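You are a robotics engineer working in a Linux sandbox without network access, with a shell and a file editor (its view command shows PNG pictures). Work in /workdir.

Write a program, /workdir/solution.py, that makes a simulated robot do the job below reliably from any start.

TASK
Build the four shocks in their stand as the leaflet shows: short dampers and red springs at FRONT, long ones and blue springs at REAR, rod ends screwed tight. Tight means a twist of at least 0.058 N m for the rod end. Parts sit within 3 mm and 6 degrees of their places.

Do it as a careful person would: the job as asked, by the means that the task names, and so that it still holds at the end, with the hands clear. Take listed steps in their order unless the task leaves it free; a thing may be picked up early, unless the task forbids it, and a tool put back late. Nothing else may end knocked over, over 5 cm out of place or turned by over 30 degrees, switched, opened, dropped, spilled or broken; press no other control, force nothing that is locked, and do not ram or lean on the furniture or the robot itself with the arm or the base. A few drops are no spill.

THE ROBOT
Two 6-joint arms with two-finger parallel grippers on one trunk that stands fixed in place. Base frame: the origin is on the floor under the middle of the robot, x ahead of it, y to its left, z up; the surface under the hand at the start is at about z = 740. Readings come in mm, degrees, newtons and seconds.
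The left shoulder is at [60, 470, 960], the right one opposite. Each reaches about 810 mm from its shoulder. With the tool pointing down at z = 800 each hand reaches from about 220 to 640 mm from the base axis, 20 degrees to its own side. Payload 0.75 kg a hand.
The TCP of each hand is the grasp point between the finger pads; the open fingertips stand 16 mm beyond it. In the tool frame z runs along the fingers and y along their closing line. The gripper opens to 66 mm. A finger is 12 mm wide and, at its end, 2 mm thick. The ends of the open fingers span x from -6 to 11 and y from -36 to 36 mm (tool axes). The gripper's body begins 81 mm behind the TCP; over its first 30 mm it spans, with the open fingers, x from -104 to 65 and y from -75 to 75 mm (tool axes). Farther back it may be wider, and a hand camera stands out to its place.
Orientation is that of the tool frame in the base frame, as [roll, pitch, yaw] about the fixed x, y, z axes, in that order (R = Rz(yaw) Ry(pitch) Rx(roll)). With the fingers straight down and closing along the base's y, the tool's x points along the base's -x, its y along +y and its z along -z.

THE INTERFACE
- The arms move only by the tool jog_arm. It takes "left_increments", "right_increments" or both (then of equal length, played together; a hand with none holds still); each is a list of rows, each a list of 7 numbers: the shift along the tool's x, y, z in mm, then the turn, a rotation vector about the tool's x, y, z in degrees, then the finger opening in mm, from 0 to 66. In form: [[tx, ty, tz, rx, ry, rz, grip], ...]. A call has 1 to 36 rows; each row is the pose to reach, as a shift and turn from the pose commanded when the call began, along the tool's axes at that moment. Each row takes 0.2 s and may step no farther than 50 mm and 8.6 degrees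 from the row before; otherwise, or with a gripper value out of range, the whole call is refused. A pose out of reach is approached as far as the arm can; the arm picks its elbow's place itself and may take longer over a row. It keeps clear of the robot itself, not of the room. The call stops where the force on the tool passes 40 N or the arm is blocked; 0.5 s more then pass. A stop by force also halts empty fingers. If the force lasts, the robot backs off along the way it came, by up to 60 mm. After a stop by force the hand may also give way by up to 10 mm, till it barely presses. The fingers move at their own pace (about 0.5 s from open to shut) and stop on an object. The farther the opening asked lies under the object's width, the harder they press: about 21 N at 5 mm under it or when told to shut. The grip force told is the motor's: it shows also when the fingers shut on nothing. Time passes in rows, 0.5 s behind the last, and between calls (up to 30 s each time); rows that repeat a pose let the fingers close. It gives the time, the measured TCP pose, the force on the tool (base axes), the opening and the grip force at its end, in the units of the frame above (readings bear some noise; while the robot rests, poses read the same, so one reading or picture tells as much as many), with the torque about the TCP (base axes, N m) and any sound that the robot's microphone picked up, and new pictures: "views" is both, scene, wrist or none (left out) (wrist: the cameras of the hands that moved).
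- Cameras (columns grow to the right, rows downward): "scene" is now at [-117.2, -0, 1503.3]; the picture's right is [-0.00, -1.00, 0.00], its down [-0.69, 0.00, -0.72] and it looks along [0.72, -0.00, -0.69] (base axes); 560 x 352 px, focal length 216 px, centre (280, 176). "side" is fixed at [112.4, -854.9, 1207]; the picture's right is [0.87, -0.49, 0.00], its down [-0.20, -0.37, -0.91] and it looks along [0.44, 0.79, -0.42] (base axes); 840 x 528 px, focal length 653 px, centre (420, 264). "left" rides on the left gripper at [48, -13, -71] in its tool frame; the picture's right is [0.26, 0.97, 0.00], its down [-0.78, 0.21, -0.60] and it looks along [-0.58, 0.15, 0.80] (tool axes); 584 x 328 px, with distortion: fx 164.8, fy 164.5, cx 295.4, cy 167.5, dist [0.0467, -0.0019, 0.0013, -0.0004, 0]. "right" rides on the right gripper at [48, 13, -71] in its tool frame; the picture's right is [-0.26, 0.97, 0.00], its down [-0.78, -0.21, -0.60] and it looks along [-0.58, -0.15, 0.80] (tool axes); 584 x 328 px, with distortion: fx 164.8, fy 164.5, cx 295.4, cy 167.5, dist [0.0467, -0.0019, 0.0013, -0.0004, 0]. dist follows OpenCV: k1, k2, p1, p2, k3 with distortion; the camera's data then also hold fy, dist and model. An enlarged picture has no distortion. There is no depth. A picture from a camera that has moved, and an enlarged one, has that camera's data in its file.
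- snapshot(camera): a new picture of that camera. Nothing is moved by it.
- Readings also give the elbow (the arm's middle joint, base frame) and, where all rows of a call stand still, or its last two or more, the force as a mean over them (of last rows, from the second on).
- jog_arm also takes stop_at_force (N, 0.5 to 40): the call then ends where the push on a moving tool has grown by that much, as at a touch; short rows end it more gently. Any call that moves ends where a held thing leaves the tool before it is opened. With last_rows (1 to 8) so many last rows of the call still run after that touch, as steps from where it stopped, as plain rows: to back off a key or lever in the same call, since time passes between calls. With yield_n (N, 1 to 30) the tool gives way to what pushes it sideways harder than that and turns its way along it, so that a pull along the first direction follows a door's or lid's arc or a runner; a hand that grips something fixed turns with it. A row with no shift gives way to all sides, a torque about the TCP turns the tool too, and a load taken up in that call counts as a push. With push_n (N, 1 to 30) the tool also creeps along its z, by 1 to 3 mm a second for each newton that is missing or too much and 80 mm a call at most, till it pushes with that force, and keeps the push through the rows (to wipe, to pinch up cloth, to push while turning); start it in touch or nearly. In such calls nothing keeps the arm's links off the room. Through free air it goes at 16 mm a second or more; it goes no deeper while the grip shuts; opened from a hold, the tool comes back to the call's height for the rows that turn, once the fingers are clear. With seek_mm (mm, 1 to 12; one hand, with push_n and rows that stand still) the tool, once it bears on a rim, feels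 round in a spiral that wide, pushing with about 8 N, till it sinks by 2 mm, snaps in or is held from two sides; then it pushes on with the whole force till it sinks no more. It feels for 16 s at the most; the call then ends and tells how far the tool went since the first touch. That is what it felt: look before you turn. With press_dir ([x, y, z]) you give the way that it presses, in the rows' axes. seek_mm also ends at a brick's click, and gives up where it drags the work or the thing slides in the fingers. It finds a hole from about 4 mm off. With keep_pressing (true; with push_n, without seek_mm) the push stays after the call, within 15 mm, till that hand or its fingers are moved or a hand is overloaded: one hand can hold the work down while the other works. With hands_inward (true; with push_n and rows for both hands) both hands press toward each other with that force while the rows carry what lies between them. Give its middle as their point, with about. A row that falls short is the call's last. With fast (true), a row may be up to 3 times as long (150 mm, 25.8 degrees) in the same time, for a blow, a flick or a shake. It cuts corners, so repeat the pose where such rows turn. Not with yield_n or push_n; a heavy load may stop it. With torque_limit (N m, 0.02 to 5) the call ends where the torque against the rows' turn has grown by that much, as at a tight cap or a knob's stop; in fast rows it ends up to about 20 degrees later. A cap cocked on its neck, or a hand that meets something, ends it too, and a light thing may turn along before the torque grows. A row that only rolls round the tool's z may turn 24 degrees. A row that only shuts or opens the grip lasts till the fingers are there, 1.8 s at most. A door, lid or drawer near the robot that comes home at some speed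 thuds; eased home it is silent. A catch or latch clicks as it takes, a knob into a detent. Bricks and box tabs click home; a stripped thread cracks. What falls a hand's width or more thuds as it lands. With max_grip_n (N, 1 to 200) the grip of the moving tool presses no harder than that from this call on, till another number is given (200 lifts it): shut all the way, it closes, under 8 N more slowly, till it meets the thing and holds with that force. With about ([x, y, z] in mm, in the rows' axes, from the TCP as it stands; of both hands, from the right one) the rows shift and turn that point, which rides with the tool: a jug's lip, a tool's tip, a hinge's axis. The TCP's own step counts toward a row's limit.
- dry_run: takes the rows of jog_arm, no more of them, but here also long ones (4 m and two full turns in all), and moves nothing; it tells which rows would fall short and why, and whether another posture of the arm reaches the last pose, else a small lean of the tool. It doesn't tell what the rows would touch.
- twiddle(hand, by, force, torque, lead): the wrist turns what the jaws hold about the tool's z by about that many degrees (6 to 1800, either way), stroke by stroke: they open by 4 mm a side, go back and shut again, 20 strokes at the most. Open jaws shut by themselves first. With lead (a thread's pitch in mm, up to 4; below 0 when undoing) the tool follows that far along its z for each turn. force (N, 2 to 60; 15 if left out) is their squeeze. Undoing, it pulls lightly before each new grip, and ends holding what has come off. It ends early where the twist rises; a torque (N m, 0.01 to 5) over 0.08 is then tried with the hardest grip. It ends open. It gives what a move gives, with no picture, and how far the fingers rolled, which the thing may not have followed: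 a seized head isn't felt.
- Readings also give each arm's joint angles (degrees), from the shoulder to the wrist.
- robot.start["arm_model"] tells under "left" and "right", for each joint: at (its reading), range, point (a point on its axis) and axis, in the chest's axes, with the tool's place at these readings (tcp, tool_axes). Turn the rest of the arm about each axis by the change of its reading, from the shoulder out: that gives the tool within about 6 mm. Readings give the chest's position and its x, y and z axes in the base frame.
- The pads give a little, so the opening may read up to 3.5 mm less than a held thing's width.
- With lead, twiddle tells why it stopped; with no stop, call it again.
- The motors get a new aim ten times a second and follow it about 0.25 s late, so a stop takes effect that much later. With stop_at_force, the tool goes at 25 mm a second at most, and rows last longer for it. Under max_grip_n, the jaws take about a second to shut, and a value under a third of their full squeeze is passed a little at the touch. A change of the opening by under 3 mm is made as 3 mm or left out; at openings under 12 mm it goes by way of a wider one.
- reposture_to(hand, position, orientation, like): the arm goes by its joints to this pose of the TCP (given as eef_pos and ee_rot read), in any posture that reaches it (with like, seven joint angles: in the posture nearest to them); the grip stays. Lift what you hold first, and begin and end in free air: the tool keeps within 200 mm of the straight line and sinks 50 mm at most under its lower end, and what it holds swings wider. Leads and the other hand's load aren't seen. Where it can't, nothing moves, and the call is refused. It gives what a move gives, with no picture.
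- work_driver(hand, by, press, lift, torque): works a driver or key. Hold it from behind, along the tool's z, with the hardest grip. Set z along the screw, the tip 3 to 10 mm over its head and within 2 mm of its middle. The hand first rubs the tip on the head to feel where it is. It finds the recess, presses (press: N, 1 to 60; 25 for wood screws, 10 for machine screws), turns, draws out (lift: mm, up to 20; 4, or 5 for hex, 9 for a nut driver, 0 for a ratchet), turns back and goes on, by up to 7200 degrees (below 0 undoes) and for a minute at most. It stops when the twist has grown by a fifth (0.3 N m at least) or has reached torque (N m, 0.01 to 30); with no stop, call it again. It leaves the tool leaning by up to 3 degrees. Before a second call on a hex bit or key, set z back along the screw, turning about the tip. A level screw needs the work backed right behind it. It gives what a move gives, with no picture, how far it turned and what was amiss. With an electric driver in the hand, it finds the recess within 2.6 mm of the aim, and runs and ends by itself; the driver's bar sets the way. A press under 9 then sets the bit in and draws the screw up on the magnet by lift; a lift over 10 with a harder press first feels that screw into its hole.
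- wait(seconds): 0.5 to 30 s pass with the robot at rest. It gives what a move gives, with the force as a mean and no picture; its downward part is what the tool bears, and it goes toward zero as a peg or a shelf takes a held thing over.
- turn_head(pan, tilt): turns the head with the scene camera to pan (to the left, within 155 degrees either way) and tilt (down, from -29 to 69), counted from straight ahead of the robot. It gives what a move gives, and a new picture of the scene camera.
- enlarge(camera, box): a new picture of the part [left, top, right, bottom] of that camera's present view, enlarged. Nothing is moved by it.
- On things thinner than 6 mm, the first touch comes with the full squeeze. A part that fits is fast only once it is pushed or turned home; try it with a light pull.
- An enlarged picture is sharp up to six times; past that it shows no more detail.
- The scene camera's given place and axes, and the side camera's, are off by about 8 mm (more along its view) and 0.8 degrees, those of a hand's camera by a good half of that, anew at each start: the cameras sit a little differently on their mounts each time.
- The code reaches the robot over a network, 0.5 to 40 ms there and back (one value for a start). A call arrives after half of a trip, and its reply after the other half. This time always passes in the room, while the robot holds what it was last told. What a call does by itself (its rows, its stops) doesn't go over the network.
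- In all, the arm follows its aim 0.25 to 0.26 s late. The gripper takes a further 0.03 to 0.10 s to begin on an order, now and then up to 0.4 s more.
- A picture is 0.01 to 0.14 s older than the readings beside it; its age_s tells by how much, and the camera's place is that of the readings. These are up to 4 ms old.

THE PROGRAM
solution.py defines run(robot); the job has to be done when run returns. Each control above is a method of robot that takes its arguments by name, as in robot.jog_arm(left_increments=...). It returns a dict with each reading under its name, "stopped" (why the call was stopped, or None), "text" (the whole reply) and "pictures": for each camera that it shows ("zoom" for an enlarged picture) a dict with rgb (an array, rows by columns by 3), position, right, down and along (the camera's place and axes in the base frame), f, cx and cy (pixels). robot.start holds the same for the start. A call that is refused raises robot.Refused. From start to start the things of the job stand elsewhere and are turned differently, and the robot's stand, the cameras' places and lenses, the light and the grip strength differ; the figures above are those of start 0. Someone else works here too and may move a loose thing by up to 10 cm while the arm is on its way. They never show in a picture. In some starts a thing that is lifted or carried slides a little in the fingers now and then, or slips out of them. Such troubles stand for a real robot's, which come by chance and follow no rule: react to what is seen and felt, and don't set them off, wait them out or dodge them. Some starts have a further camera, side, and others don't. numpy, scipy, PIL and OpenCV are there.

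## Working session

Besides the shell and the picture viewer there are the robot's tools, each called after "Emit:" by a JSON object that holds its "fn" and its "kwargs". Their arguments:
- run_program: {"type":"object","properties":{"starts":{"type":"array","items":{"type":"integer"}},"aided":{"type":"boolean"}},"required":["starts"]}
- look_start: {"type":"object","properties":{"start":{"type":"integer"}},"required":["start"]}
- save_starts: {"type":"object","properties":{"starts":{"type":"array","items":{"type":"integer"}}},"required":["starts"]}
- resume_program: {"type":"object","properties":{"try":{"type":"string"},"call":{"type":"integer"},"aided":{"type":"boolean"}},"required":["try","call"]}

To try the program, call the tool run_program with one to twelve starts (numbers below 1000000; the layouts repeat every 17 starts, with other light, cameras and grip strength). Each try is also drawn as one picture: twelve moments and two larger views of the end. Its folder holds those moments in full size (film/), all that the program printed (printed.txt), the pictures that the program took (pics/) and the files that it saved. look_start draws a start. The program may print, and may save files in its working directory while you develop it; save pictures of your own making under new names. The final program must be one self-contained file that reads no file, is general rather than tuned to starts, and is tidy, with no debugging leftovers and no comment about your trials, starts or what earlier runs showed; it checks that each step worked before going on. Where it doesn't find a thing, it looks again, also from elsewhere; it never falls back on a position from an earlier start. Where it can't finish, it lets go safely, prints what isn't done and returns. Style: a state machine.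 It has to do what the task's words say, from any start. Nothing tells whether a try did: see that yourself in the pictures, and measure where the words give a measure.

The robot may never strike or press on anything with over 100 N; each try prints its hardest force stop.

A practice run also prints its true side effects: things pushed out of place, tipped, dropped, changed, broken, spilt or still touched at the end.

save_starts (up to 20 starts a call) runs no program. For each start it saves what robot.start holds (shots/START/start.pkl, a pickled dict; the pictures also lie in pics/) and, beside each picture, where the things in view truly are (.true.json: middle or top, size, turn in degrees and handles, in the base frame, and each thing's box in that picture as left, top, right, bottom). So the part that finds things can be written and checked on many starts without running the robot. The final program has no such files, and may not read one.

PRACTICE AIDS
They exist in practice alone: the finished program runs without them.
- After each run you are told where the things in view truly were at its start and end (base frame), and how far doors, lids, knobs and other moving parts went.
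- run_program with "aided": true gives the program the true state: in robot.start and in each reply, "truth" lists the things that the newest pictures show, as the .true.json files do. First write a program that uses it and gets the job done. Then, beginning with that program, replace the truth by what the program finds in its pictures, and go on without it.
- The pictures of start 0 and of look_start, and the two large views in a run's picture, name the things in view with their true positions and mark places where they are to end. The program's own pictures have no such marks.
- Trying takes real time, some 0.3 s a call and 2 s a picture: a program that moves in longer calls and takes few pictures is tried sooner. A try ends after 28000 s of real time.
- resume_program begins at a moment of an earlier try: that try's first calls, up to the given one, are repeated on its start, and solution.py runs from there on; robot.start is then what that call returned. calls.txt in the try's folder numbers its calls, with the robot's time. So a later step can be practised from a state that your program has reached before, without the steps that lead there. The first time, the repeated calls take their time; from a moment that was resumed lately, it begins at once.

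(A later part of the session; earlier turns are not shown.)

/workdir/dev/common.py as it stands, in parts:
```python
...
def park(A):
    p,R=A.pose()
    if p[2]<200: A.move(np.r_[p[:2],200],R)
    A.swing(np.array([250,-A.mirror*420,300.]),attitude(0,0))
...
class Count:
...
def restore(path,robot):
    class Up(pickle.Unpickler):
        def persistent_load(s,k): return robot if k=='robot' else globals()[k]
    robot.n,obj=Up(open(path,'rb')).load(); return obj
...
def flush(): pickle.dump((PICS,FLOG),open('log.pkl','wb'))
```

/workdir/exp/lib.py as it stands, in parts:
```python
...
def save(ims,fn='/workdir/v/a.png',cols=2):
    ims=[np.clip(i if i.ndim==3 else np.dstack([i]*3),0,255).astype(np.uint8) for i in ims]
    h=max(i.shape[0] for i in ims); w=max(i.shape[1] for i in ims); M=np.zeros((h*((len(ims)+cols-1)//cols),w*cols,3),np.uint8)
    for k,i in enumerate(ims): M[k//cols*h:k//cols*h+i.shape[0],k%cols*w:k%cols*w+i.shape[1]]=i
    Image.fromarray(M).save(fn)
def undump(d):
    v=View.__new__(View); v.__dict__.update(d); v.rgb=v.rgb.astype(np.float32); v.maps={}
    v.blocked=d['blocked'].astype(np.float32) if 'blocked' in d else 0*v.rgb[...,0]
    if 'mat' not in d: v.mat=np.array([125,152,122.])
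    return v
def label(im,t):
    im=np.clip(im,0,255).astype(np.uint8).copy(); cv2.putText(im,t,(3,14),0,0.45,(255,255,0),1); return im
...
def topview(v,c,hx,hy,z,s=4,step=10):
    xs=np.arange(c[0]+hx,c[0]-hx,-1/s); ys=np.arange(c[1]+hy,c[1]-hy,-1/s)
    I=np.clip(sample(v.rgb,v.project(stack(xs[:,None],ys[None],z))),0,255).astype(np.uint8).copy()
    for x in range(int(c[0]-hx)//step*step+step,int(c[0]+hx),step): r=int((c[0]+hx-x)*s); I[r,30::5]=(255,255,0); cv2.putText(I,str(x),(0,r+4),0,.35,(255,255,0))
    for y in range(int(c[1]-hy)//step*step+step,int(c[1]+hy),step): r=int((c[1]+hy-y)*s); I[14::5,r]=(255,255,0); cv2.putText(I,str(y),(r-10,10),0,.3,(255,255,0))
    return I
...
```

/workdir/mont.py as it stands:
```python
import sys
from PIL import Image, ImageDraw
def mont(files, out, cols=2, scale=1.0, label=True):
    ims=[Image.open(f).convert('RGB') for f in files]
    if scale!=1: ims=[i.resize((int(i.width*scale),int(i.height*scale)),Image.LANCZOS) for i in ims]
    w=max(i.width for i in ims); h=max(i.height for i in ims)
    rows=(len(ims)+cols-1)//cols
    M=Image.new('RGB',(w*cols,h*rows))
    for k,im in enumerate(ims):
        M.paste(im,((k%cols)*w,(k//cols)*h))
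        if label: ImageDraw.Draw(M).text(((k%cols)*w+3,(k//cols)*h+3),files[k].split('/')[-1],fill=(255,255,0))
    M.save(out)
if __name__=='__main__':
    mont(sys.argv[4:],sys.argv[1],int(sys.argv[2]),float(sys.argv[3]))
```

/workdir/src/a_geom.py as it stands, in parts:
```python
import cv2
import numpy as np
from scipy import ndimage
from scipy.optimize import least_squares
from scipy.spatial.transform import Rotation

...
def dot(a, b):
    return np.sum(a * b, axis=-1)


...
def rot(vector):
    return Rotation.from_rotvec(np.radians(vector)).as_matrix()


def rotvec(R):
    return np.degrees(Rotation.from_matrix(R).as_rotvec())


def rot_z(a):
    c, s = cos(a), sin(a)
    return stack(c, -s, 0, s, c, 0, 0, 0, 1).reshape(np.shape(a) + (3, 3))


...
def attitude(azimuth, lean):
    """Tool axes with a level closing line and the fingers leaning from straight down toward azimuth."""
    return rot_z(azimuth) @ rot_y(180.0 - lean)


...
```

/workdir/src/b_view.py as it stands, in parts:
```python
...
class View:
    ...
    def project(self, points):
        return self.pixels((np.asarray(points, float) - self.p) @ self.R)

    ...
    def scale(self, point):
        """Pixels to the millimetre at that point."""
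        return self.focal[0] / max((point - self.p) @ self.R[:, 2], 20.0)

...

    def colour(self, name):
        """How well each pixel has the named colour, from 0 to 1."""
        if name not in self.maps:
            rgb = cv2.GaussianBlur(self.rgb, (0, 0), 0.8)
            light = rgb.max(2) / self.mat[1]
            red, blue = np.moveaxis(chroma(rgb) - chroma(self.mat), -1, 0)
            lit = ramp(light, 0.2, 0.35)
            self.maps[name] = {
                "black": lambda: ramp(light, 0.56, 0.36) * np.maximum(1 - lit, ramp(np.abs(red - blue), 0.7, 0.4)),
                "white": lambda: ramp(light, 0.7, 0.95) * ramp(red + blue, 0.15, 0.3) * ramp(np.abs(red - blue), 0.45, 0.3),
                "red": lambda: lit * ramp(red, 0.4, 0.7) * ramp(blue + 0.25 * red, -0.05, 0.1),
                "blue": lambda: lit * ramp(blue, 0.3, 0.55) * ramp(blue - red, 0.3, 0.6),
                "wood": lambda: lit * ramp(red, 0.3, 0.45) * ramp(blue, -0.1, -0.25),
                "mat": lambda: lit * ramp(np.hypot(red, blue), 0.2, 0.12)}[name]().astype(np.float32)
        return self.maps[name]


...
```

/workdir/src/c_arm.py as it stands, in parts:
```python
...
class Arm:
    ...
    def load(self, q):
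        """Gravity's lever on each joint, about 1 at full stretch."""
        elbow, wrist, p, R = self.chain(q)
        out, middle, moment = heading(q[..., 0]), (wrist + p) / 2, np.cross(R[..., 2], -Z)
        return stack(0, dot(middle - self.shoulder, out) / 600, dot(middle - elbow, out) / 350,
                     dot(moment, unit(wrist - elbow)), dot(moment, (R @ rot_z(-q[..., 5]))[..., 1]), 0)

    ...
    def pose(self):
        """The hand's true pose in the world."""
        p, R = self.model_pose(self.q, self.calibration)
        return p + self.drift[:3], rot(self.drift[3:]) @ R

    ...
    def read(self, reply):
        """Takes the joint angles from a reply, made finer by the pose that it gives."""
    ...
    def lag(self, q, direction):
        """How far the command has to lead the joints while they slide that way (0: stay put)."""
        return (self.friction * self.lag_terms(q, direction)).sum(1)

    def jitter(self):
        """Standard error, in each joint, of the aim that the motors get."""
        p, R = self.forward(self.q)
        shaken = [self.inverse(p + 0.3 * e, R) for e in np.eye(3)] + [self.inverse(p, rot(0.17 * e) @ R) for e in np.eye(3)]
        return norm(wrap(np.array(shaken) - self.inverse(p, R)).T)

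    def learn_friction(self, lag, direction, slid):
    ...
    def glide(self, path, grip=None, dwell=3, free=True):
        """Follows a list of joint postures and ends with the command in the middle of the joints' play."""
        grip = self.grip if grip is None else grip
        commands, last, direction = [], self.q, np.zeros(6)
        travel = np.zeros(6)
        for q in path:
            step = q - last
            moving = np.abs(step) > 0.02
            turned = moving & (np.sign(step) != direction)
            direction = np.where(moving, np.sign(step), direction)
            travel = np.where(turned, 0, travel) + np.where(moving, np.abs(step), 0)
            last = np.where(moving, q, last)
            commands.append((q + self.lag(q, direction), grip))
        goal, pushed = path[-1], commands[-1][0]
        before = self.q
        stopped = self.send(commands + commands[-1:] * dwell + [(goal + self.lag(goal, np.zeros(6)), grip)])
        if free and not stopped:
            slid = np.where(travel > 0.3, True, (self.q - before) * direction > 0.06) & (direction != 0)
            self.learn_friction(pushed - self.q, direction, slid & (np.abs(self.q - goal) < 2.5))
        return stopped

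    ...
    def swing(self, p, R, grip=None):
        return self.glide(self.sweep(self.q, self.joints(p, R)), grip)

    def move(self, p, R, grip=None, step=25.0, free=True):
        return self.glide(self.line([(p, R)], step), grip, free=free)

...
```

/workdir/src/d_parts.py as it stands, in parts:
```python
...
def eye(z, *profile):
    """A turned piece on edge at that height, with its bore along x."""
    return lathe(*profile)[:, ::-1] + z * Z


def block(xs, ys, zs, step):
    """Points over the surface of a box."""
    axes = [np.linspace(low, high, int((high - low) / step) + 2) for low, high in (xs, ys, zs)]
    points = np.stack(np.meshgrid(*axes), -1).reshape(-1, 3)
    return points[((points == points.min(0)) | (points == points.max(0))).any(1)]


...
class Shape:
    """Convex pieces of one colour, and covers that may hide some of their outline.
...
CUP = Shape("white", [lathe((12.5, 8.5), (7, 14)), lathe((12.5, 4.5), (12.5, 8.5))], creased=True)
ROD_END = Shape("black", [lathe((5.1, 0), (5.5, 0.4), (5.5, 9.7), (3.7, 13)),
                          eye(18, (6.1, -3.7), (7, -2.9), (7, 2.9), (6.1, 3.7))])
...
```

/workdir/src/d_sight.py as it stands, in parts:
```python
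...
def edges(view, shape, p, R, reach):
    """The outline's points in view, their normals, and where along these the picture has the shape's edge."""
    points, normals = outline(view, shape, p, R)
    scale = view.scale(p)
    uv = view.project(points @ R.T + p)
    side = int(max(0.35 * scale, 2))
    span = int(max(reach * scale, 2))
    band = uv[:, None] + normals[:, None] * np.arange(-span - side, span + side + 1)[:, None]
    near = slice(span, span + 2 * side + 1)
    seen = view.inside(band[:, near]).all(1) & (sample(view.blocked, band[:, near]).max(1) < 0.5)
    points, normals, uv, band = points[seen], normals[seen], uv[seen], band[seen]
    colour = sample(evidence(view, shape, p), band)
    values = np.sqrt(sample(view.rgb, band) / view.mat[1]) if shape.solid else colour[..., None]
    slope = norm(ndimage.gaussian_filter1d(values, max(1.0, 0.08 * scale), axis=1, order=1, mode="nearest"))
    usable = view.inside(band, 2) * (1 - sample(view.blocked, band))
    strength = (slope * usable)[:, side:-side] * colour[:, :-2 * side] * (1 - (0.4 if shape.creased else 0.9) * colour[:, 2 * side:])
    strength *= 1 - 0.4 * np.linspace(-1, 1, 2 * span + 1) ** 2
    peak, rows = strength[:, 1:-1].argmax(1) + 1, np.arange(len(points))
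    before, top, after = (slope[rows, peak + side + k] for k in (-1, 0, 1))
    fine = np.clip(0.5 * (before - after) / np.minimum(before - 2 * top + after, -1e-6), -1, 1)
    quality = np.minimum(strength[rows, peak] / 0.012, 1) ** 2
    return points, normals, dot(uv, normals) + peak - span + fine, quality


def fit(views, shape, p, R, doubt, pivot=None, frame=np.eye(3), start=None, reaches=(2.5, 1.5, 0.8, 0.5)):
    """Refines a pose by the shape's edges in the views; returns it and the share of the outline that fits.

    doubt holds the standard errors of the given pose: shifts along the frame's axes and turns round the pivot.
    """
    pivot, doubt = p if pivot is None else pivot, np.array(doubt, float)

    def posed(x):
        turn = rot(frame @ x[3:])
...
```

View /workdir/v/a.png

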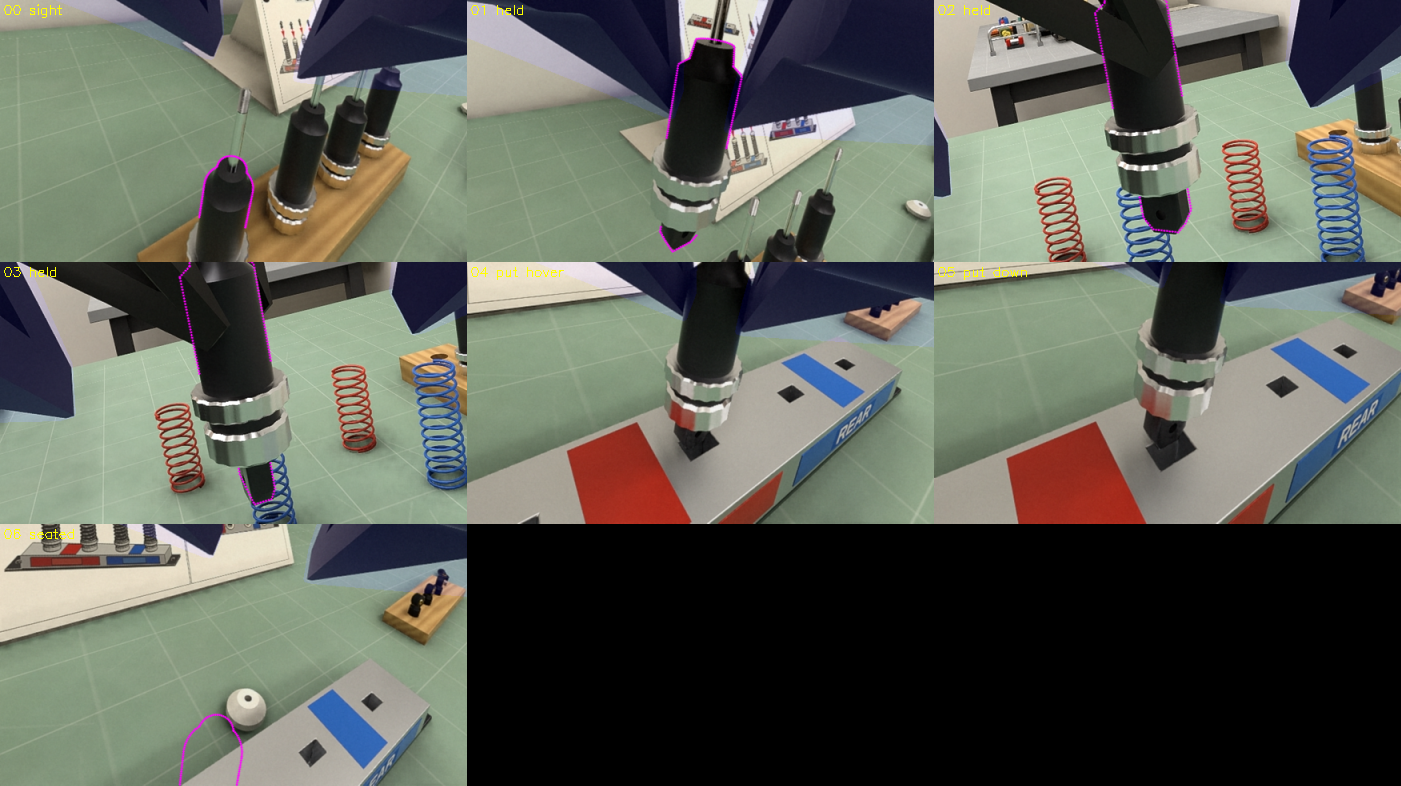

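```bash
cd /workdir && cat > exp/st1.py <<'E'
exec(open('/workdir/exp/lib.py').read())
P=pickle.load(open('runs/012_start0/log.pkl','rb'))[0]
ims=[]
for k,(d,_) in P.items():
    v=undump(d); print(k,v.p,v.focal)
    if any(k.startswith(x) for x in('04','06','09','11','14','16')): ims.append(label(topview(v,[507,-49],35,130,22,s=5),k))
save(ims,cols=1)
E
python3 exp/st1.py; python3 mont.py v/b.png 1 .75 v/a.png
```

```text
00 sight [537.77 344.9  167.26] [326.9 326.9]
01 held [ 43.64 -10.39 -68.57] [353.3 353.3]
02 held [   6.62 -151.55  -24.75] [711.5 711.5]
03 held [ -83.25 -107.28   45.1 ] [669.3 669.3]
04 put hover [447.06  35.39 114.83] [342.7 342.7]
05 put down [450.57  31.86 111.11] [386.2 386.2]
06 seated [448.68  33.82 178.22] [365.7 365.7]
07 sight [549.31 274.24 115.52] [393.1 393.1]
08 held [ 43.64 -10.39 -68.57] [401.7 401.7]
09 put hover [469.84  48.86 175.2 ] [357.8 357.8]
10 put down [469.    50.68 129.15] [482.9 482.9]
11 seated [467.62  52.97 165.99] [509.2 509.2]
12 sight [377.56  -3.35  80.  ] [689.7 689.7]
13 held [ 52.97  11.75 -74.  ] [849. 849.]
14 put hover [ 489.15 -104.58  177.47] [603.3 603.3]
15 put down [ 489.98 -105.78  152.88] [870.4 870.4]
16 seated [ 489.21 -106.53  181.61] [939.3 939.3]
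```

View /workdir/v/b.png

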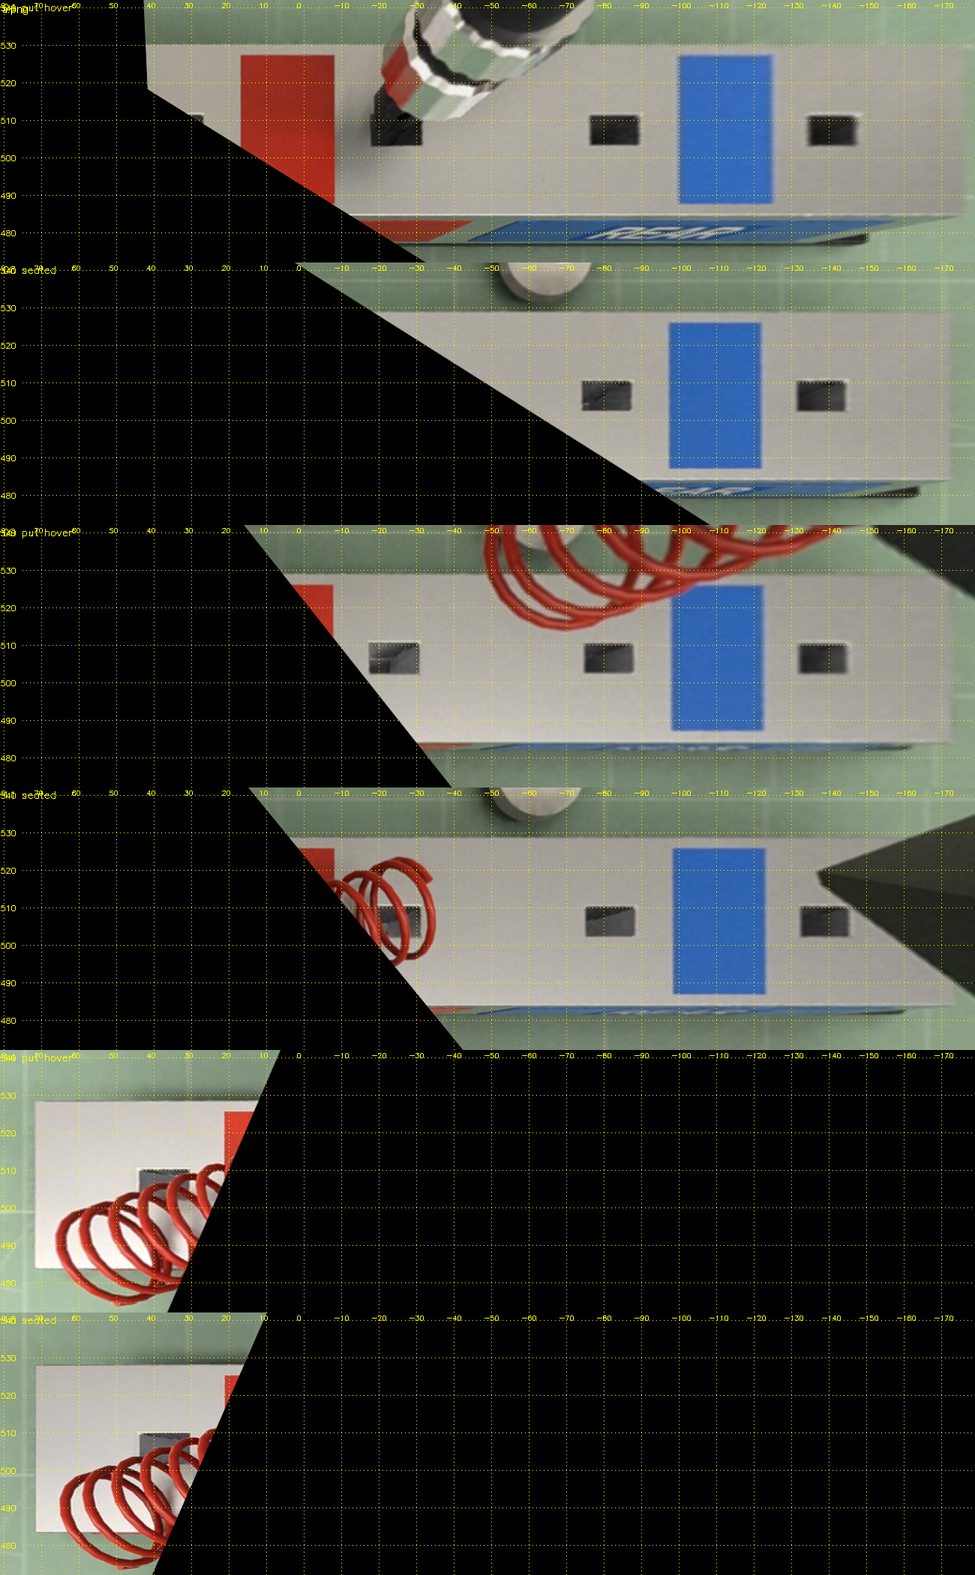

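```bash
cd /workdir && cat > exp/st2.py <<'E'
exec(open('/workdir/exp/lib.py').read())
P=pickle.load(open('runs/012_start0/log.pkl','rb'))[0]
V={k[:2]:undump(d) for k,(d,_) in P.items()}
def rect(hx,hy): return np.array([[sx*hx,sy*hy,0.] for sx in(-1,1) for sy in(-1,1)])
for name,col,hx,hy,dy,ks in [('red','red',19,12,57.5,'04 05 14 16'),('blue','blue',19,12,-57.5,'04 05 06 09 11'),('s1','black',4,6.5,86.25,'04 14 16'),('s2','black',4,6.5,28.75,'04 05 09 11'),('s3','black',4,6.5,-28.75,'04 05 06 09 11'),('s4','black',4,6.5,-86.25,'04 05 06 09')]:
    vs=[V[k] for k in ks.split()]; p=np.array([505.5,-49+dy,26]); R=np.eye(3)
    best=None
    for dx in np.arange(-.6,.61,.2):
      for dyy in np.arange(-.6,.61,.2):
        sh=Shape(col,[rect(hx+dx,hy+dyy)]); q,Q,s=fit(vs,sh,p,R,[3,3,3,.01,.01,.01])
        e=[]
        for v in vs:
            pts,n,seen,ql=edges(v,sh,q,Q,1.0); e+=list(np.minimum(np.abs(seen-dot(v.project(pts+q),n))/v.scale(q),.5)[ql>.3])
        if best is None or np.mean(e)<best[0]: best=np.mean(e),hx+dx,hy+dyy,q,s
    print(name,'%.2f half %.2f %.2f'%best[:3],best[3],best[3][1]-dy,'%.2f'%best[4])
E
python3 exp/st2.py; grep -o '"[a-z_]*":' shots/0/pics/000_scene.true.json | sort | uniq -c; python3 -c "
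import json;t=json.load(open('shots/0/pics/000_scene.true.json'));print({k:str(v)[:600] for k,v in t.items() if k!='things'})"
```

```text
red 0.16 half 19.60 11.80 [504.27   5.96  26.21] -51.53973288949798 0.96
blue 0.12 half 19.00 11.80 [ 505.4  -106.53   25.48] -49.0290605551193 0.98
s1 0.11 half 4.00 5.90 [505.39  37.97  26.63] -48.27901221166118 0.16
s2 0.17 half 4.00 6.70 [505.84 -22.78  24.48] -51.531863754843755 0.57
s3 0.14 half 3.80 6.30 [505.47 -78.55  25.09] -49.801907520321606 0.94
s4 0.13 half 3.80 6.10 [ 505.42 -134.62   25.02] -48.37202336336196 0.96
      9 "box":
     16 "centre":
     16 "foot_top_z":
     16 "name":
     16 "size":
      1 "things":
     16 "tilt":
      1 "time_s":
     16 "yaw":
{'time_s': '0.0'}
```

```bash
cd /workdir && python3 - <<'E'
import re
s=open('src/d_sight.py').read()
old=s[s.index('def fit(views'):]
new='''def fit(views, shapes, p, R, doubt, pivot=None, frame=np.eye(3), start=None, reaches=(2.5, 1.5, 0.8, 0.5)):
    """Refines a pose by the shapes' edges in the views; returns it and the share of the outline that fits.

    doubt holds the standard errors of the given pose: shifts along the frame's axes and turns round the pivot.
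    """
    pivot, doubt = p if pivot is None else pivot, np.array(doubt, float)

    def posed(x):
        turn = rot(frame @ x[3:])
        return pivot + turn @ (p - pivot) + frame @ x[:3], turn @ R

    x, share = np.zeros(6), 0.0
    if start is not None:
        x[3:] = rotvec(start[1] @ R.T) @ frame
        x[:3] = (start[0] - posed(x)[0]) @ frame
    for reach in reaches:
        found = [(view, shape, *edges(view, shape, *posed(x), reach)) for view in views for shape in shapes]
        quality = np.concatenate([item[-1] for item in found])
        if len(quality) < 10:
            return *posed(x), 0.0

        def misfit(x):
            now_p, now_R = posed(x)
            return np.concatenate([(seen - dot(view.project(points @ now_R.T + now_p), normals)) / view.scale(p)
                                   for view, _, points, normals, seen, _ in found])

        noise = np.concatenate([np.full(len(points), shape.roughness + 0.5 / view.scale(p)) for view, shape, points, *_ in found])
        for step in range(4):
            error = misfit(x)
            slope = np.array([error - misfit(x + 0.01 * e) for e in np.eye(6)]).T / 0.01
            weight = quality / (2 * noise) ** 2 / (1 + (error / np.maximum(reach * 0.6 ** step, 1.5 * noise)) ** 2) ** 2
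            x = x + np.linalg.solve(slope.T @ (slope * weight[:, None]) + np.diag(doubt ** -2),
                                    slope.T @ (weight * error) - x / doubt ** 2)
        share = ((np.abs(misfit(x)) < 0.15 + 1.5 * noise) & (quality > 0.3)).mean()
    return *posed(x), share
'''
s=s.replace(old,new)
s=s.replace('''    points, normals, uv, band = points[seen], normals[seen], uv[seen], band[seen]
''','''    points, normals, uv, band = points[seen], normals[seen], uv[seen], band[seen]
    if not seen.any():
        return points, normals, np.zeros(0), np.zeros(0)
''')
open('src/d_sight.py','w').write(s)
E
cat > exp/st3.py <<'E'
exec(open('/workdir/exp/lib.py').read())
P=pickle.load(open('runs/012_start0/log.pkl','rb'))[0]
V={k[:2]:undump(d) for k,(d,_) in P.items()}
def rect(hx,hy,y): return np.array([[sx*hx,y+sy*hy,0.] for sx in(-1,1) for sy in(-1,1)])
def model(sp,px,py,sx,sy): return [Shape('red',[rect(px,py,sp)]),Shape('blue',[rect(px,py,-sp)]),Shape('black',[rect(sx,sy,sp*k) for k in(1.5,.5,-.5,-1.5)])]
for ks in ['04 05 06 09 11 14 16','04 05 06 09 11']:
  vs=[V[k] for k in ks.split()]
  def ev(x,pr=False):
    m=model(*x); q,Q,s=fit(vs,m,np.array([505.4,-50.3,25.7]),np.eye(3),[3,3,3,.01,.01,1]); e=[]
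    for v in vs:
      for sh in m:
        pts,n,seen,ql=edges(v,sh,q,Q,1.0); e+=list(np.minimum(np.abs(seen-dot(v.project(pts@Q.T+q),n))/v.scale(q),.5)[ql>.3])
    if pr: print(x,q,rotvec(Q),s,np.mean(e))
    return np.mean(e)
  x=np.array([56,19,12,3.9,6.4])
  for it in range(2):
    for j in range(5):
        c=[x+d*np.eye(5)[j] for d in np.arange(-.3,.31,.1)]; x=c[np.argmin([ev(y) for y in c])]
  ev(x,True)
E
time python3 exp/st3.py
```

```text
[56.1 19.  12.   3.9  6.4] [505.47 -50.53  25.34] [ 0.    0.   -0.08] 0.8213058419243986 0.16239420192595708
[56.1 19.  12.   3.9  6.4] [505.46 -50.55  25.33] [ 0.   -0.   -0.05] 0.8523636363636363 0.1579401952003608
real	0m13.655s
user	0m13.602s
sys	0m0.156s
```

```bash
cd /workdir && python3 - <<'E'
s=open('src/d_parts.py').read()
s=s.replace('''ROD_END = Shape(''','''STAND_TOP = 25.5
SLOT_PLACES = 56.0 * np.array([1.5, 0.5, -0.5, -1.5])    # along the stand, from FRONT to REAR
STAND = [Shape("red", [patch(19, 12, 56)]), Shape("blue", [patch(19, 12, -56)]),
         Shape("black", [patch(3.9, 6.4, y) for y in SLOT_PLACES])]
ROD_END = Shape(''')
s=s.replace('''def block(xs''','''def patch(half_x, half_y, y):
    return np.array([[sx * half_x, y + sy * half_y, 0.0] for sx in (-1, 1) for sy in (-1, 1)])


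def block(xs''')
open('src/d_parts.py','w').write(s)
s=open('src/b_view.py').read()
s=s.replace('''    def colour(self, name):''','''    def masked(self, outlines, margin=0.7):
        """A copy with these sets of points, and so many mm round them, hidden."""
        view = copy.copy(self)
        view.blocked = self.blocked.copy()
        for points in outlines:
            view.block(points, margin * view.scale(points.mean(0)))
        return view

    def colour(self, name):''')
open('src/b_view.py','w').write(s)
s=open('src/a_geom.py').read()
s=s.replace('import cv2\n','import copy\n\nimport cv2\n').replace('from scipy.spatial.transform','from scipy.spatial import cKDTree\nfrom scipy.spatial.transform')
open('src/a_geom.py','w').write(s)
s=open('src/c_arm.py').read()
s=s.replace('''        before = self.q
        stopped''','''        stopped''')
s=s.replace('''            slid = np.where(travel > 0.3, True, (self.q - before) * direction > 0.06) & (direction != 0)
            self.learn_friction(pushed - self.q, direction, slid & (np.abs(self.q - goal) < 2.5))
''','''            self.learn_friction(pushed - self.q, direction, (direction != 0) & (np.abs(self.q - goal) < 2.5))
''')
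s=s.replace('''        travel = np.zeros(6)
''','').replace('''            turned = moving & (np.sign(step) != direction)
''','').replace('''            travel = np.where(turned, 0, travel) + np.where(moving, np.abs(step), 0)
''','')
open('src/c_arm.py','w').write(s)
E
cat > dev/t6.py <<'E'
def run(robot):
    robot=Count(robot); s=restore('/workdir/runs/012_start0/ck_cal.pkl',robot); L,Rr=s.L,s.Rr
    for A,az,ln,z in [(L,-20,40,120),(Rr,45,30,140)]:
        R=attitude(az,ln); T=np.array([505.5,-22.5,z]); fr=rot_z(az)
        A.swing(T+60*Z,R)
        for rep in range(4):
            A.move(T+12*Z+np.random.randn(3)*2,R); out=[]
            for k in range(5):
                A.move(T+3*Z,R); out.append((A.pose()[0]-T-3*Z)@fr)
            for h in (1,-1,-3,-6,-9):
                A.move(T+h*Z,R); out.append((A.pose()[0]-T-h*Z)@fr)
            print(A.side,' | '.join('%.1f %.1f %.1f'%tuple(o) for o in out))
        print('play',A.lag(A.q,np.ones(6)),A.lag(A.q,-np.ones(6)),'jit',A.jitter(),A.q)
        park(A)
    flush()
E
./build.sh dev/common.py dev/ops.py dev/t6.py; tail -3 runs/012_start0/calls.txt | cut -c1-200; sed -n 45,48p runs/012_start0/calls.txt | cut -c1-150
```

```text
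130 234.4 s snapshot
131 234.5 s enlarge
132 236.4 s jog_arm
45 95.3 s snapshot
46 101.0 s jog_arm
47 105.8 s jog_arm
48 107.8 s jog_arm
```

Emit:
{"fn": "resume_program", "kwargs": {"try": "012_start0", "call": 46}}

```text
start 0: the program ran to its end; ended at 267 s after 94 calls; force stops 0; side effects: none; picture: runs/013_start0/film.png
truly, at the start (base frame, mm): short damper middle [596.0, 191.0, 801.0], turned -100.0 degrees; red spring middle [484.0, 225.0, 769.0], turned -122.0 degrees; spring cup middle [481.0, -481.0, 747.0], turned -16.0 degrees; short damper middle [597.0, 287.0, 801.0], turned -93.0 degrees; red spring middle [359.0, 242.0, 769.0], turned -51.0 degrees; spring cup middle [553.0, -74.0, 747.0], turned 103.0 degrees; long damper middle [596.0, 239.0, 809.0], turned -86.0 degrees; blue spring middle [400.0, 164.0, 777.0], turned 67.0 degrees; spring cup middle [305.0, -265.0, 747.0], turned -77.0 degrees; long damper middle [595.0, 143.0, 809.0], turned -79.0 degrees; blue spring middle [509.0, 155.0, 777.0], turned 105.0 degrees; spring cup middle [447.0, -57.0, 747.0], turned -5.0 degrees; rod end middle [545.0, -289.0, 766.0], turned -97.0 degrees; rod end middle [549.0, -331.0, 766.0], turned -87.0 degrees; rod end middle [553.0, -372.0, 766.0], turned -77.0 degrees; rod end middle [579.0, -476.0, 745.0], turned -148.0 degrees
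truly, at the end (base frame, mm): short damper middle [596.0, 191.0, 801.0], turned -100.0 degrees; red spring middle [484.0, 225.0, 769.0], turned -122.0 degrees; spring cup middle [481.0, -481.0, 747.0], turned -16.0 degrees; short damper middle [597.0, 287.0, 801.0], turned -93.0 degrees; red spring middle [359.0, 242.0, 769.0], turned -51.0 degrees; spring cup middle [553.0, -74.0, 747.0], turned 103.0 degrees; long damper middle [596.0, 239.0, 809.0], turned -86.0 degrees; blue spring middle [400.0, 164.0, 777.0], turned 67.0 degrees; spring cup middle [305.0, -265.0, 747.0], turned -77.0 degrees; long damper middle [595.0, 143.0, 809.0], turned -79.0 degrees; blue spring middle [509.0, 155.0, 777.0], turned 105.0 degrees; spring cup middle [447.0, -57.0, 747.0], turned -5.0 degrees; rod end middle [545.0, -289.0, 766.0], turned -97.0 degrees; rod end middle [549.0, -331.0, 766.0], turned -87.0 degrees; rod end middle [553.0, -372.0, 766.0], turned -77.0 degrees; rod end middle [579.0, -476.0, 745.0], turned -148.0 degrees
left 0.4 -1.4 4.9 | -0.7 1.5 -0.0 | -0.9 0.8 1.7 | -0.1 -0.6 2.2 | -1.8 0.8 -2.9 | -0.4 2.0 -0.3 | -0.3 0.8 -1.9 | 0.3 0.6 -0.0 | -0.7 0.0 -0.5 | -1.0 -1.4 -0.4
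left -1.4 -0.0 -6.7 | -0.5 2.6 -3.6 | 1.8 1.0 0.1 | 0.1 1.1 -1.4 | -0.8 0.3 -2.4 | -0.7 -0.1 -0.2 | 0.3 -0.3 1.3 | -0.7 -0.2 -0.2 | -0.1 -0.1 0.7 | -0.6 -0.6 -1.1
left 1.7 0.1 -0.4 | 0.4 0.1 -3.3 | 0.4 1.2 -1.5 | 0.1 -0.1 0.2 | 0.2 -0.2 0.6 | -0.4 -1.0 0.9 | -1.1 0.6 -0.1 | -1.5 0.5 -0.1 | -1.6 0.4 -1.6 | 0.4 0.4 1.5
left -1.5 -1.0 2.1 | -0.8 -1.4 -2.4 | -1.2 -1.2 -2.9 | -0.4 -0.0 0.1 | -1.0 0.4 0.8 | -0.9 -0.7 0.2 | -0.5 -0.4 -0.3 | 0.2 -1.3 3.0 | -0.1 -1.5 -0.2 | 2.9 -1.8 5.5
play [ 0.21 -0.36  0.03  0.46  0.07  0.15] [-0.17 -3.06 -0.69 -0.06 -0.43 -0.29] jit [0.06 0.13 0.3  0.34 0.31 0.37] [-54.15  62.69  45.49  33.8   41.52 -49.8 ]
right -1.6 -0.1 -0.9 | 0.6 -0.1 -2.1 | -1.4 -0.1 -6.4 | -1.8 1.1 -5.9 | -1.4 1.5 -1.8 | -0.6 1.4 0.0 | -0.1 -1.2 -1.2 | 0.4 -0.5 0.3 | 0.1 0.5 0.2 | -1.3 0.4 -0.4
right -0.0 0.7 3.4 | -0.7 -0.2 2.8 | -1.1 0.0 0.3 | -0.8 -0.4 0.1 | -0.8 0.5 -1.5 | -0.9 1.8 -2.6 | -0.1 2.0 0.0 | -1.6 1.5 -1.1 | 0.5 -0.1 2.5 | -0.6 -0.1 -1.8
right 1.7 -0.0 -1.4 | -0.2 -0.8 -3.2 | -1.1 -0.4 -4.0 | -0.3 -0.3 -3.3 | 0.6 -0.4 -1.1 | -0.3 -0.3 0.3 | 0.4 -0.3 1.9 | 0.4 -0.9 1.6 | -0.7 0.2 -0.5 | -1.3 0.7 0.2
right -0.2 -1.2 1.3 | -0.5 0.6 0.7 | 0.4 -0.5 0.1 | 0.4 -0.3 0.7 | -0.4 -0.3 -1.4 | -0.0 0.4 0.9 | -1.5 -1.1 -1.6 | 1.0 0.9 0.8 | -0.3 -1.1 -1.6 | 1.9 0.7 3.1
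play [ 0.2  -0.33  0.11  0.24  0.11  0.27] [-0.13 -2.95 -0.79 -0.23 -0.54 -0.14] jit [0.07 0.11 0.26 0.3  0.32 0.33] [44.28 53.94 54.16  2.1  41.98  1.9 ]
```

```bash
cd /workdir && python3 - <<'E'
import pickle,numpy as np
np.set_printoptions(precision=2,suppress=True,linewidth=200)
F=pickle.load(open('runs/013_start0/log.pkl','rb'))[1]
last=None
for side,q,lag,d,slid,load,pred,jit in F[:24]:
    dq=q-last if last is not None else 0*q; last=q
    print(' | '.join('%s %5.2f %5.2f %5.2f'%('+' if d[j]>0 else '-' if d[j]<0 else '0',dq[j],lag[j],lag[j]-pred[j]) for j in range(5)))
E
sed -n 1,44p dev/t2.py | cut -c1-220
```

```text
- -0.00 -0.04  0.11 | +  0.00 -1.26 -0.39 | -  0.00  0.98  1.47 | +  0.00  0.84  0.62 | -  0.00 -1.26 -0.87
+  0.04  0.18  0.03 | +  2.42 -0.59  0.45 | +  5.01  0.46  0.34 | +  4.00  0.37  0.08 | - -6.77 -0.69 -0.26
+ -0.01  0.26  0.10 | +  0.45 -0.54  0.33 | +  0.61  0.33  0.18 | +  0.50  0.29 -0.00 | - -0.85 -0.55 -0.09
+  0.20  0.09 -0.10 | + -0.02 -0.41  0.35 | +  0.83 -0.49 -0.65 | 0  0.02  0.01 -0.03 | - -0.39 -0.17  0.29
- -0.12 -0.10  0.02 | +  0.01 -0.31  0.34 | - -0.33 -0.79 -0.32 | -  0.08 -0.33 -0.11 | +  0.45 -0.08 -0.16
+  0.05  0.14 -0.03 | +  0.18 -0.39  0.17 | - -0.50 -0.34  0.18 | - -0.70  0.36  0.59 | -  0.02 -0.62 -0.18
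- -0.05 -0.10  0.02 | + -0.01 -0.34  0.17 | +  1.05 -0.76 -0.87 | +  0.88  0.03 -0.29 | - -0.66  0.02  0.48
+  0.14  0.04 -0.12 | +  0.03 -0.17  0.30 | - -0.12 -1.17 -0.66 | -  0.09 -0.41 -0.23 | + -0.03  0.37  0.30
- -0.04 -0.20 -0.08 | +  0.50 -0.43 -0.04 | - -0.33 -0.83 -0.24 | - -0.18 -0.10  0.10 | + -0.09  0.28  0.17
- -0.02 -0.19 -0.06 | +  0.04 -0.31  0.09 | -  0.09 -0.86 -0.24 | +  0.42  0.12 -0.18 | - -0.30 -0.14  0.27
- -0.06 -0.14  0.00 | +  0.36 -0.40 -0.02 | - -0.18 -0.58  0.07 | + -0.30  0.63  0.35 | -  0.20 -0.64 -0.25
0 -0.16  0.16  0.16 | +  0.19 -0.35  0.04 | +  0.39 -0.18 -0.20 | +  0.79  0.08 -0.22 | - -0.73 -0.23  0.18
+ -0.00  0.29  0.15 | -  0.01 -3.15 -0.82 | - -3.83 -0.40  0.25 | - -2.88  0.08  0.27 | +  4.00 -0.11 -0.24
+  0.11  0.22  0.06 | - -0.49 -3.04 -0.46 | +  3.40 -0.27 -0.28 | +  1.87  0.20 -0.10 | - -2.82 -0.16  0.24
+  0.25 -0.02 -0.19 | - -0.32 -2.99 -0.14 | - -0.04 -0.88 -0.24 | - -0.30  0.03  0.20 | +  0.34  0.02 -0.10
- -0.02 -0.31 -0.18 | -  0.03 -3.07 -0.16 | - -0.51 -0.39  0.27 | +  0.19  0.31  0.01 | - -0.21 -0.28  0.11
- -0.07 -0.26 -0.10 | - -0.07 -3.05 -0.10 | +  0.27 -0.02 -0.00 | 0 -0.16  0.24  0.17 | +  0.18  0.05 -0.06
- -0.07 -0.21 -0.04 | - -0.06 -3.02 -0.04 | 0  0.31 -0.64 -0.32 | +  0.04  0.43  0.13 | - -0.30 -0.15  0.23
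- -0.01 -0.21 -0.03 | +  0.01 -0.41  0.12 | - -0.04 -0.82 -0.18 | + -0.07  0.66  0.35 | + -0.05  0.19  0.08
- -0.01 -0.20 -0.02 | +  0.17 -0.37  0.11 | - -0.10 -0.65  0.01 | +  0.40  0.42  0.10 | - -0.23 -0.28  0.09
0  0.00 -0.05 -0.02 | +  0.24 -0.42  0.02 | +  0.03  0.03  0.06 | + -0.29  0.86  0.53 | -  0.08 -0.56 -0.19
0 -0.02 -0.02  0.01 | +  0.17 -0.34  0.09 | +  0.24 -0.08 -0.05 | +  0.71  0.41  0.05 | - -0.52 -0.36  0.02
0 -0.01 -0.01  0.02 | +  0.46 -0.52 -0.11 | + -0.06  0.09  0.12 | + -0.14  0.78  0.42 | - -0.20 -0.46 -0.09
+  0.57 -0.16 -0.30 | - -1.71 -2.76  0.21 | - -1.38 -0.88 -0.23 | - -2.12  0.47  0.58 | +  2.32  0.20  0.09
def run(robot):
    Rr,L=calib(robot); P={}
    def peek(A,name,target,az,ln,half,off=(25,0,55)):
        R=attitude(az,ln); t=np.array(target,float); p=t-R@np.array(off,float)
        q=A.joints(p,R)
        if A.margin(q)<5: print(name,'unreachable',q); return
        p0,R0=A.pose()
        if p0[2]<190: A.move(np.r_[p0[:2],190],R0)
        A.swing(np.r_[p[:2],max(p[2],190)],R); A.move(p,R); w=A.look()
        P[name+'_w']=dump(w)
        for i,(dz,h) in enumerate(half): P[name+str(i)]=dump(A.zoom(w,[t+(dz+h)*Z,t+(dz-h)*Z],margin=h*0.3))
    peek(Rr,'cup',(305,-265,7),110,45,[(0,12)])
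    peek(Rr,'cupb',(481,-481,7),-10,25,[(0,12)])
    peek(Rr,'lying',(579,-476,5),0,40,[(0,14)])
    peek(Rr,'lyingb',(579,-476,5),0,0,[(0,14)])
    peek(Rr,'peg',(549,-331,26),15,42,[(0,14),(0,40)])
    peek(Rr,'pegb',(549,-331,26),70,45,[(0,14),(0,40)])
    peek(Rr,'stand',(506,-70,22),45,10,[(0,14),(0,70)])
    peek(Rr,'standb',(506,-40,22),45,25,[(0,14),(0,90)],(30,0,100))
    park(Rr)
    peek(L,'damper',(596,287,75),-15,48,[(0,62),(30,14),(0,14),(-30,14),(-50,14)],(20,0,70))
    peek(L,'damperb',(596,239,125),-20,52,[(-50,62),(0,14),(-30,14)],(10,0,45))
    peek(L,'spring',(400,164,40),-80,45,[(0,40),(30,14)],(25,0,75))
    peek(L,'springr',(359,242,30),-80,35,[(0,32),(25,14)],(25,0,75))
    peek(L,'rack',(596,215,20),-25,15,[(0,60)],(30,0,150))
    # gripper carving
    p0,R0=L.pose(); L.move(np.r_[p0[:2],260],R0); L.swing(np.array([330,190,330.]),attitude(-80,30)); w=L.look()
    C=[]
    for g in (66,20):
        for az,ln in [(0,0),(45,0),(90,0),(135,0),(-45,0),(-90,0),(30,40),(100,40)] if g==66 else [(0,0),(90,0),(30,40)]:
            Rr.swing(np.array([340,-40,110.]),attitude(az,ln),g); Rr.look(); p,R=Rr.pose()
            z1=L.zoom(w,[p+R@[0,0,16],p+R@[0,0,-200]],60); z2=L.zoom(w,[p+R@[0,0,16],p+R@[0,0,-60]],25)
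            C.append((p,R,Rr.gap,dump(z1),dump(z2)))
    park(L)
    # creep
    rng=np.random.default_rng(0); LOG=[]; A=Rr
    for (x,y,z,az,ln) in [(510,-20,190,45,28),(420,-200,150,40,20)]:
        A.swing(np.array([x,y,z*1.]),attitude(az,ln))
        for k in range(24):
            q0=A.q; off=A.lag(q0,np.zeros(6))+rng.uniform(-0.8,0.8,6)*A.PLAY; n=[5,10,20][k%3]; t=A.reply['clock']
            A.send([(q0+off,A.grip)]*n+[(q0+A.lag(q0,np.zeros(6)),A.grip)])
            LOG.append((q0,off,A.lag(q0,np.zeros(6)),n,A.q,A.reply['clock']-t))
    pickle.dump((P,C,LOG),open('log.pkl','wb'))
    print(A.friction.T)
```

```bash
cd /workdir && cut -c1-200 dev/t3.py; echo ------; cut -c1-200 dev/t4.py; echo -----; cut -c1-200 exp/an6.py exp/an7.py | head -50
```

```text
def run(robot):
    A=Arm(robot,'right'); A.swing(np.array([500,-50,190.]),attitude(44,25)); OUT={}
    def jog(rows,**k):
        r=robot.jog_arm(right_increments=[[*map(float,x),66.] for x in rows],**k); A.read(r); return A.q
    def series(name,n,rows):
        OUT[name]=np.array([A.q]+[jog(rows) for k in range(n)])
        d=np.diff(OUT[name],axis=0)[n//3:]; print(name,'mean',np.round(d.mean(0)*100),'sd',np.round(d.std(0)*100))
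    e=np.eye(6)
    series('still',9,[0*e[0]])
    series('y.1',45,[0.1*e[1]])
    series('y.25',18,[0.25*e[1]])
    series('y.5',18,[0.5*e[1]])
    series('y1',18,[1*e[1]])
    series('y1ramp',18,[0.1*k*e[1] for k in range(1,11)])
    series('y-1',18,[-1*e[1]])
    series('roll.1',18,[0.1*e[5]])
    series('roll1',18,[1*e[5]])
    series('pitch.05',24,[np.r_[200*np.radians(.05),0,0,0,.05,0]])
    series('pitch.2',18,[np.r_[200*np.radians(.2),0,0,0,.2,0]])
    series('pitch-.2',18,[np.r_[-200*np.radians(.2),0,0,0,-.2,0]])
    series('zigzag',24,[2*e[1],0*e[1]])
    series('zigzagsmall',24,[.2*e[1],0*e[1]])
    pickle.dump(OUT,open('log.pkl','wb'))
------
def truth_parts(robot,names):
    return robot
def run(robot):
    Rr,L=calib(robot); P={}
    sh=np.array([0,0,-740.])
    parts=[Part('damper',l,[x,y,7],rot_z(a+90)) for l,x,y,a in [(0,596,191,-100),(0,597,287,-93),(1,596,239,-86),(1,595,143,-79)]]
    parts+=[Part('spring',l,[x,y,0]) for l,x,y in [(0,484,225),(0,359,242),(1,400,164),(1,509,155)]]
    parts+=[Part('cup',0,[x,y,0]) for x,y in [(481,-481),(553,-74),(305,-265),(447,-57)]]
    parts+=[Part('rod end',0,[x,y,14],rot_z(a+90)) for x,y,a in [(545,-289,-97),(549,-331,-87),(553,-372,-77)]]
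    slabs=[(np.array([506,-43]),0,(20,125),22,0),(np.array([596,215]),0,(20,100),20,0),(np.array([549,-351]),5,(18,90),14,0),(np.array([740,0]),0,(50,200),300,0.3)]
    def obst(ex): return Obstacles([r for p in parts if p is not ex for r in p.posts()],slabs)
    def grip(A,g): 
        r=robot.jog_arm(**{A.side+'_increments':[[0,0,0,0,0,0,float(g)]]*3}); A.grip=g; A.read(r); return A.gap
    def pick(A,part,tilts,allowed=True):
        t=time.process_time(); c=grasp_costs(A,obst(part),part,part.p,part.R,part.opening,np.array(tilts,float),allowed); i,j=np.unravel_index(c.argmin(),c.shape)
        p,R=hand_pose(part.p,part.R,part.waist,SPINS[j],tilts[i]); print(part.kind,c.min(),SPINS[j],tilts[i],time.process_time()-t)
        A.swing(p+(145-part.p[2])*Z,R,part.opening); A.move(p+25*Z,R); w=A.look(); P[part.kind+'_pre']=dump(A.zoom(w,[part.at(0),part.at(part.height)]))
        print('err',A.settle(p,R,1.0,3)); w=A.look(); P[part.kind+'_at']=dump(A.zoom(w,[part.at(part.waist)],20))
        print('gap',grip(A,0)); A.move(p+(145-part.p[2])*Z,R); w=A.look(); P[part.kind+'_heldw']=dump(w)
        pp,RR=A.pose(); P[part.kind+'_held']=dump(A.zoom(w,[pp+RR@PAD],20))
        return R.T@(part.p-p),R.T@part.R,p,R
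    def show(A,B,seat,name,poses,hs):
        # A holds, B looks
        m=B.mirror
        B.swing(np.array([330,-m*60,95.]),attitude(m*100,45)); w=B.look()
        for k,(pos,az,ln) in enumerate(poses):
            R=attitude(az,ln); A.swing(np.array(pos,float)-R@seat[0],R); A.look(); pp,RR=A.pose(); foot=pp+RR@seat[0]; ax=(RR@seat[1])[:,2]
            for i,(h0,h1) in enumerate(hs): P['%s%d_%d'%(name,k,i)]=dict(dump(B.zoom(w,[foot+h0*ax,foot+h1*ax],12)),foot=foot,axes=RR@seat[1])
    def putback(A,p,R,part):
        A.swing(p+(145-part.p[2])*Z,R); A.move(p+10*Z,R); A.settle(p+10*Z,R,0.7,4); A.move(p-2*Z,R); grip(A,part.opening); A.move(p+(145-part.p[2])*Z,R)
    s=pick(Rr,parts[10],[20]); show(Rr,L,s,'cup',[((330,-10,200),110,20),((330,-10,170),90,55),((330,-10,200),90,70)],[(0,14)]); park(L); putback(Rr,*s[2:],parts[10])
    s=pick(Rr,parts[13],[15],np.abs(wrap(SPINS,90))<1); show(Rr,L,s,'end',[((330,-10,200),110,15),((330,-10,170),90,55),((330,-10,200),90,70)],[(0,25)]); park(L); putback(Rr,*s[2:],parts[13]); park(Rr
    s=pick(L,parts[1],[20]); show(L,Rr,s,'damper',[((330,50,100),-20,20),((330,50,100),-110,20),((330,50,40),-20,20)],[(0,108),(0,25),(60,85),(85,108)]); park(Rr); putback(L,*s[2:],parts[1])
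    pickle.dump(P,open('log.pkl','wb'))
-----
exec(open('/workdir/exp/lib.py').read())
import time
fs=sorted(glob.glob('runs/007_start[05]/pics/0[0-9][0-9]_[lr]*.png')); ims=[]
for f in fs:
    if '000_' in f: continue
    v=View(loadpic(f)); v.p[2]-=740; p0,R0=v.p.copy(),v.R.copy(); G=GridLocator(v); t=time.time(); e=G.locate(9.0)
    print(f[10],f[-13:-4],'%.2f'%G.mat.mean(),None if e is None else (v.p-p0,rotvec(v.R@R0.T)),'%.1f'%(time.time()-t))
    if e is None: ims+= [v.rgb,128*G.mat+G.lines*2000]
save(ims[:8])
exec(open('/workdir/exp/lib.py').read())
for s in (0,5):
  L=pickle.load(open(f'runs/007_start{s}/log.pkl','rb'))[:126]
  q0,g,q=[np.array([l[i] for l in L]) for i in range(3)]
  for j in (0,1,2,4):
    d=g[:,j]-q0[:,j]; e=(q[:,j]-g[:,j])*np.sign(d); o=[]
    for lo,hi in((0,.02),(.02,.08),(.08,.2),(.2,.6),(.6,9)):
        m=(abs(d)>=lo)&(abs(d)<hi); o.append('%3d %+.2f±%.2f'%(m.sum(),e[m].mean(),e[m].std()) if m.sum() else ' '*14)
    print(s,j,' | '.join(o))
```

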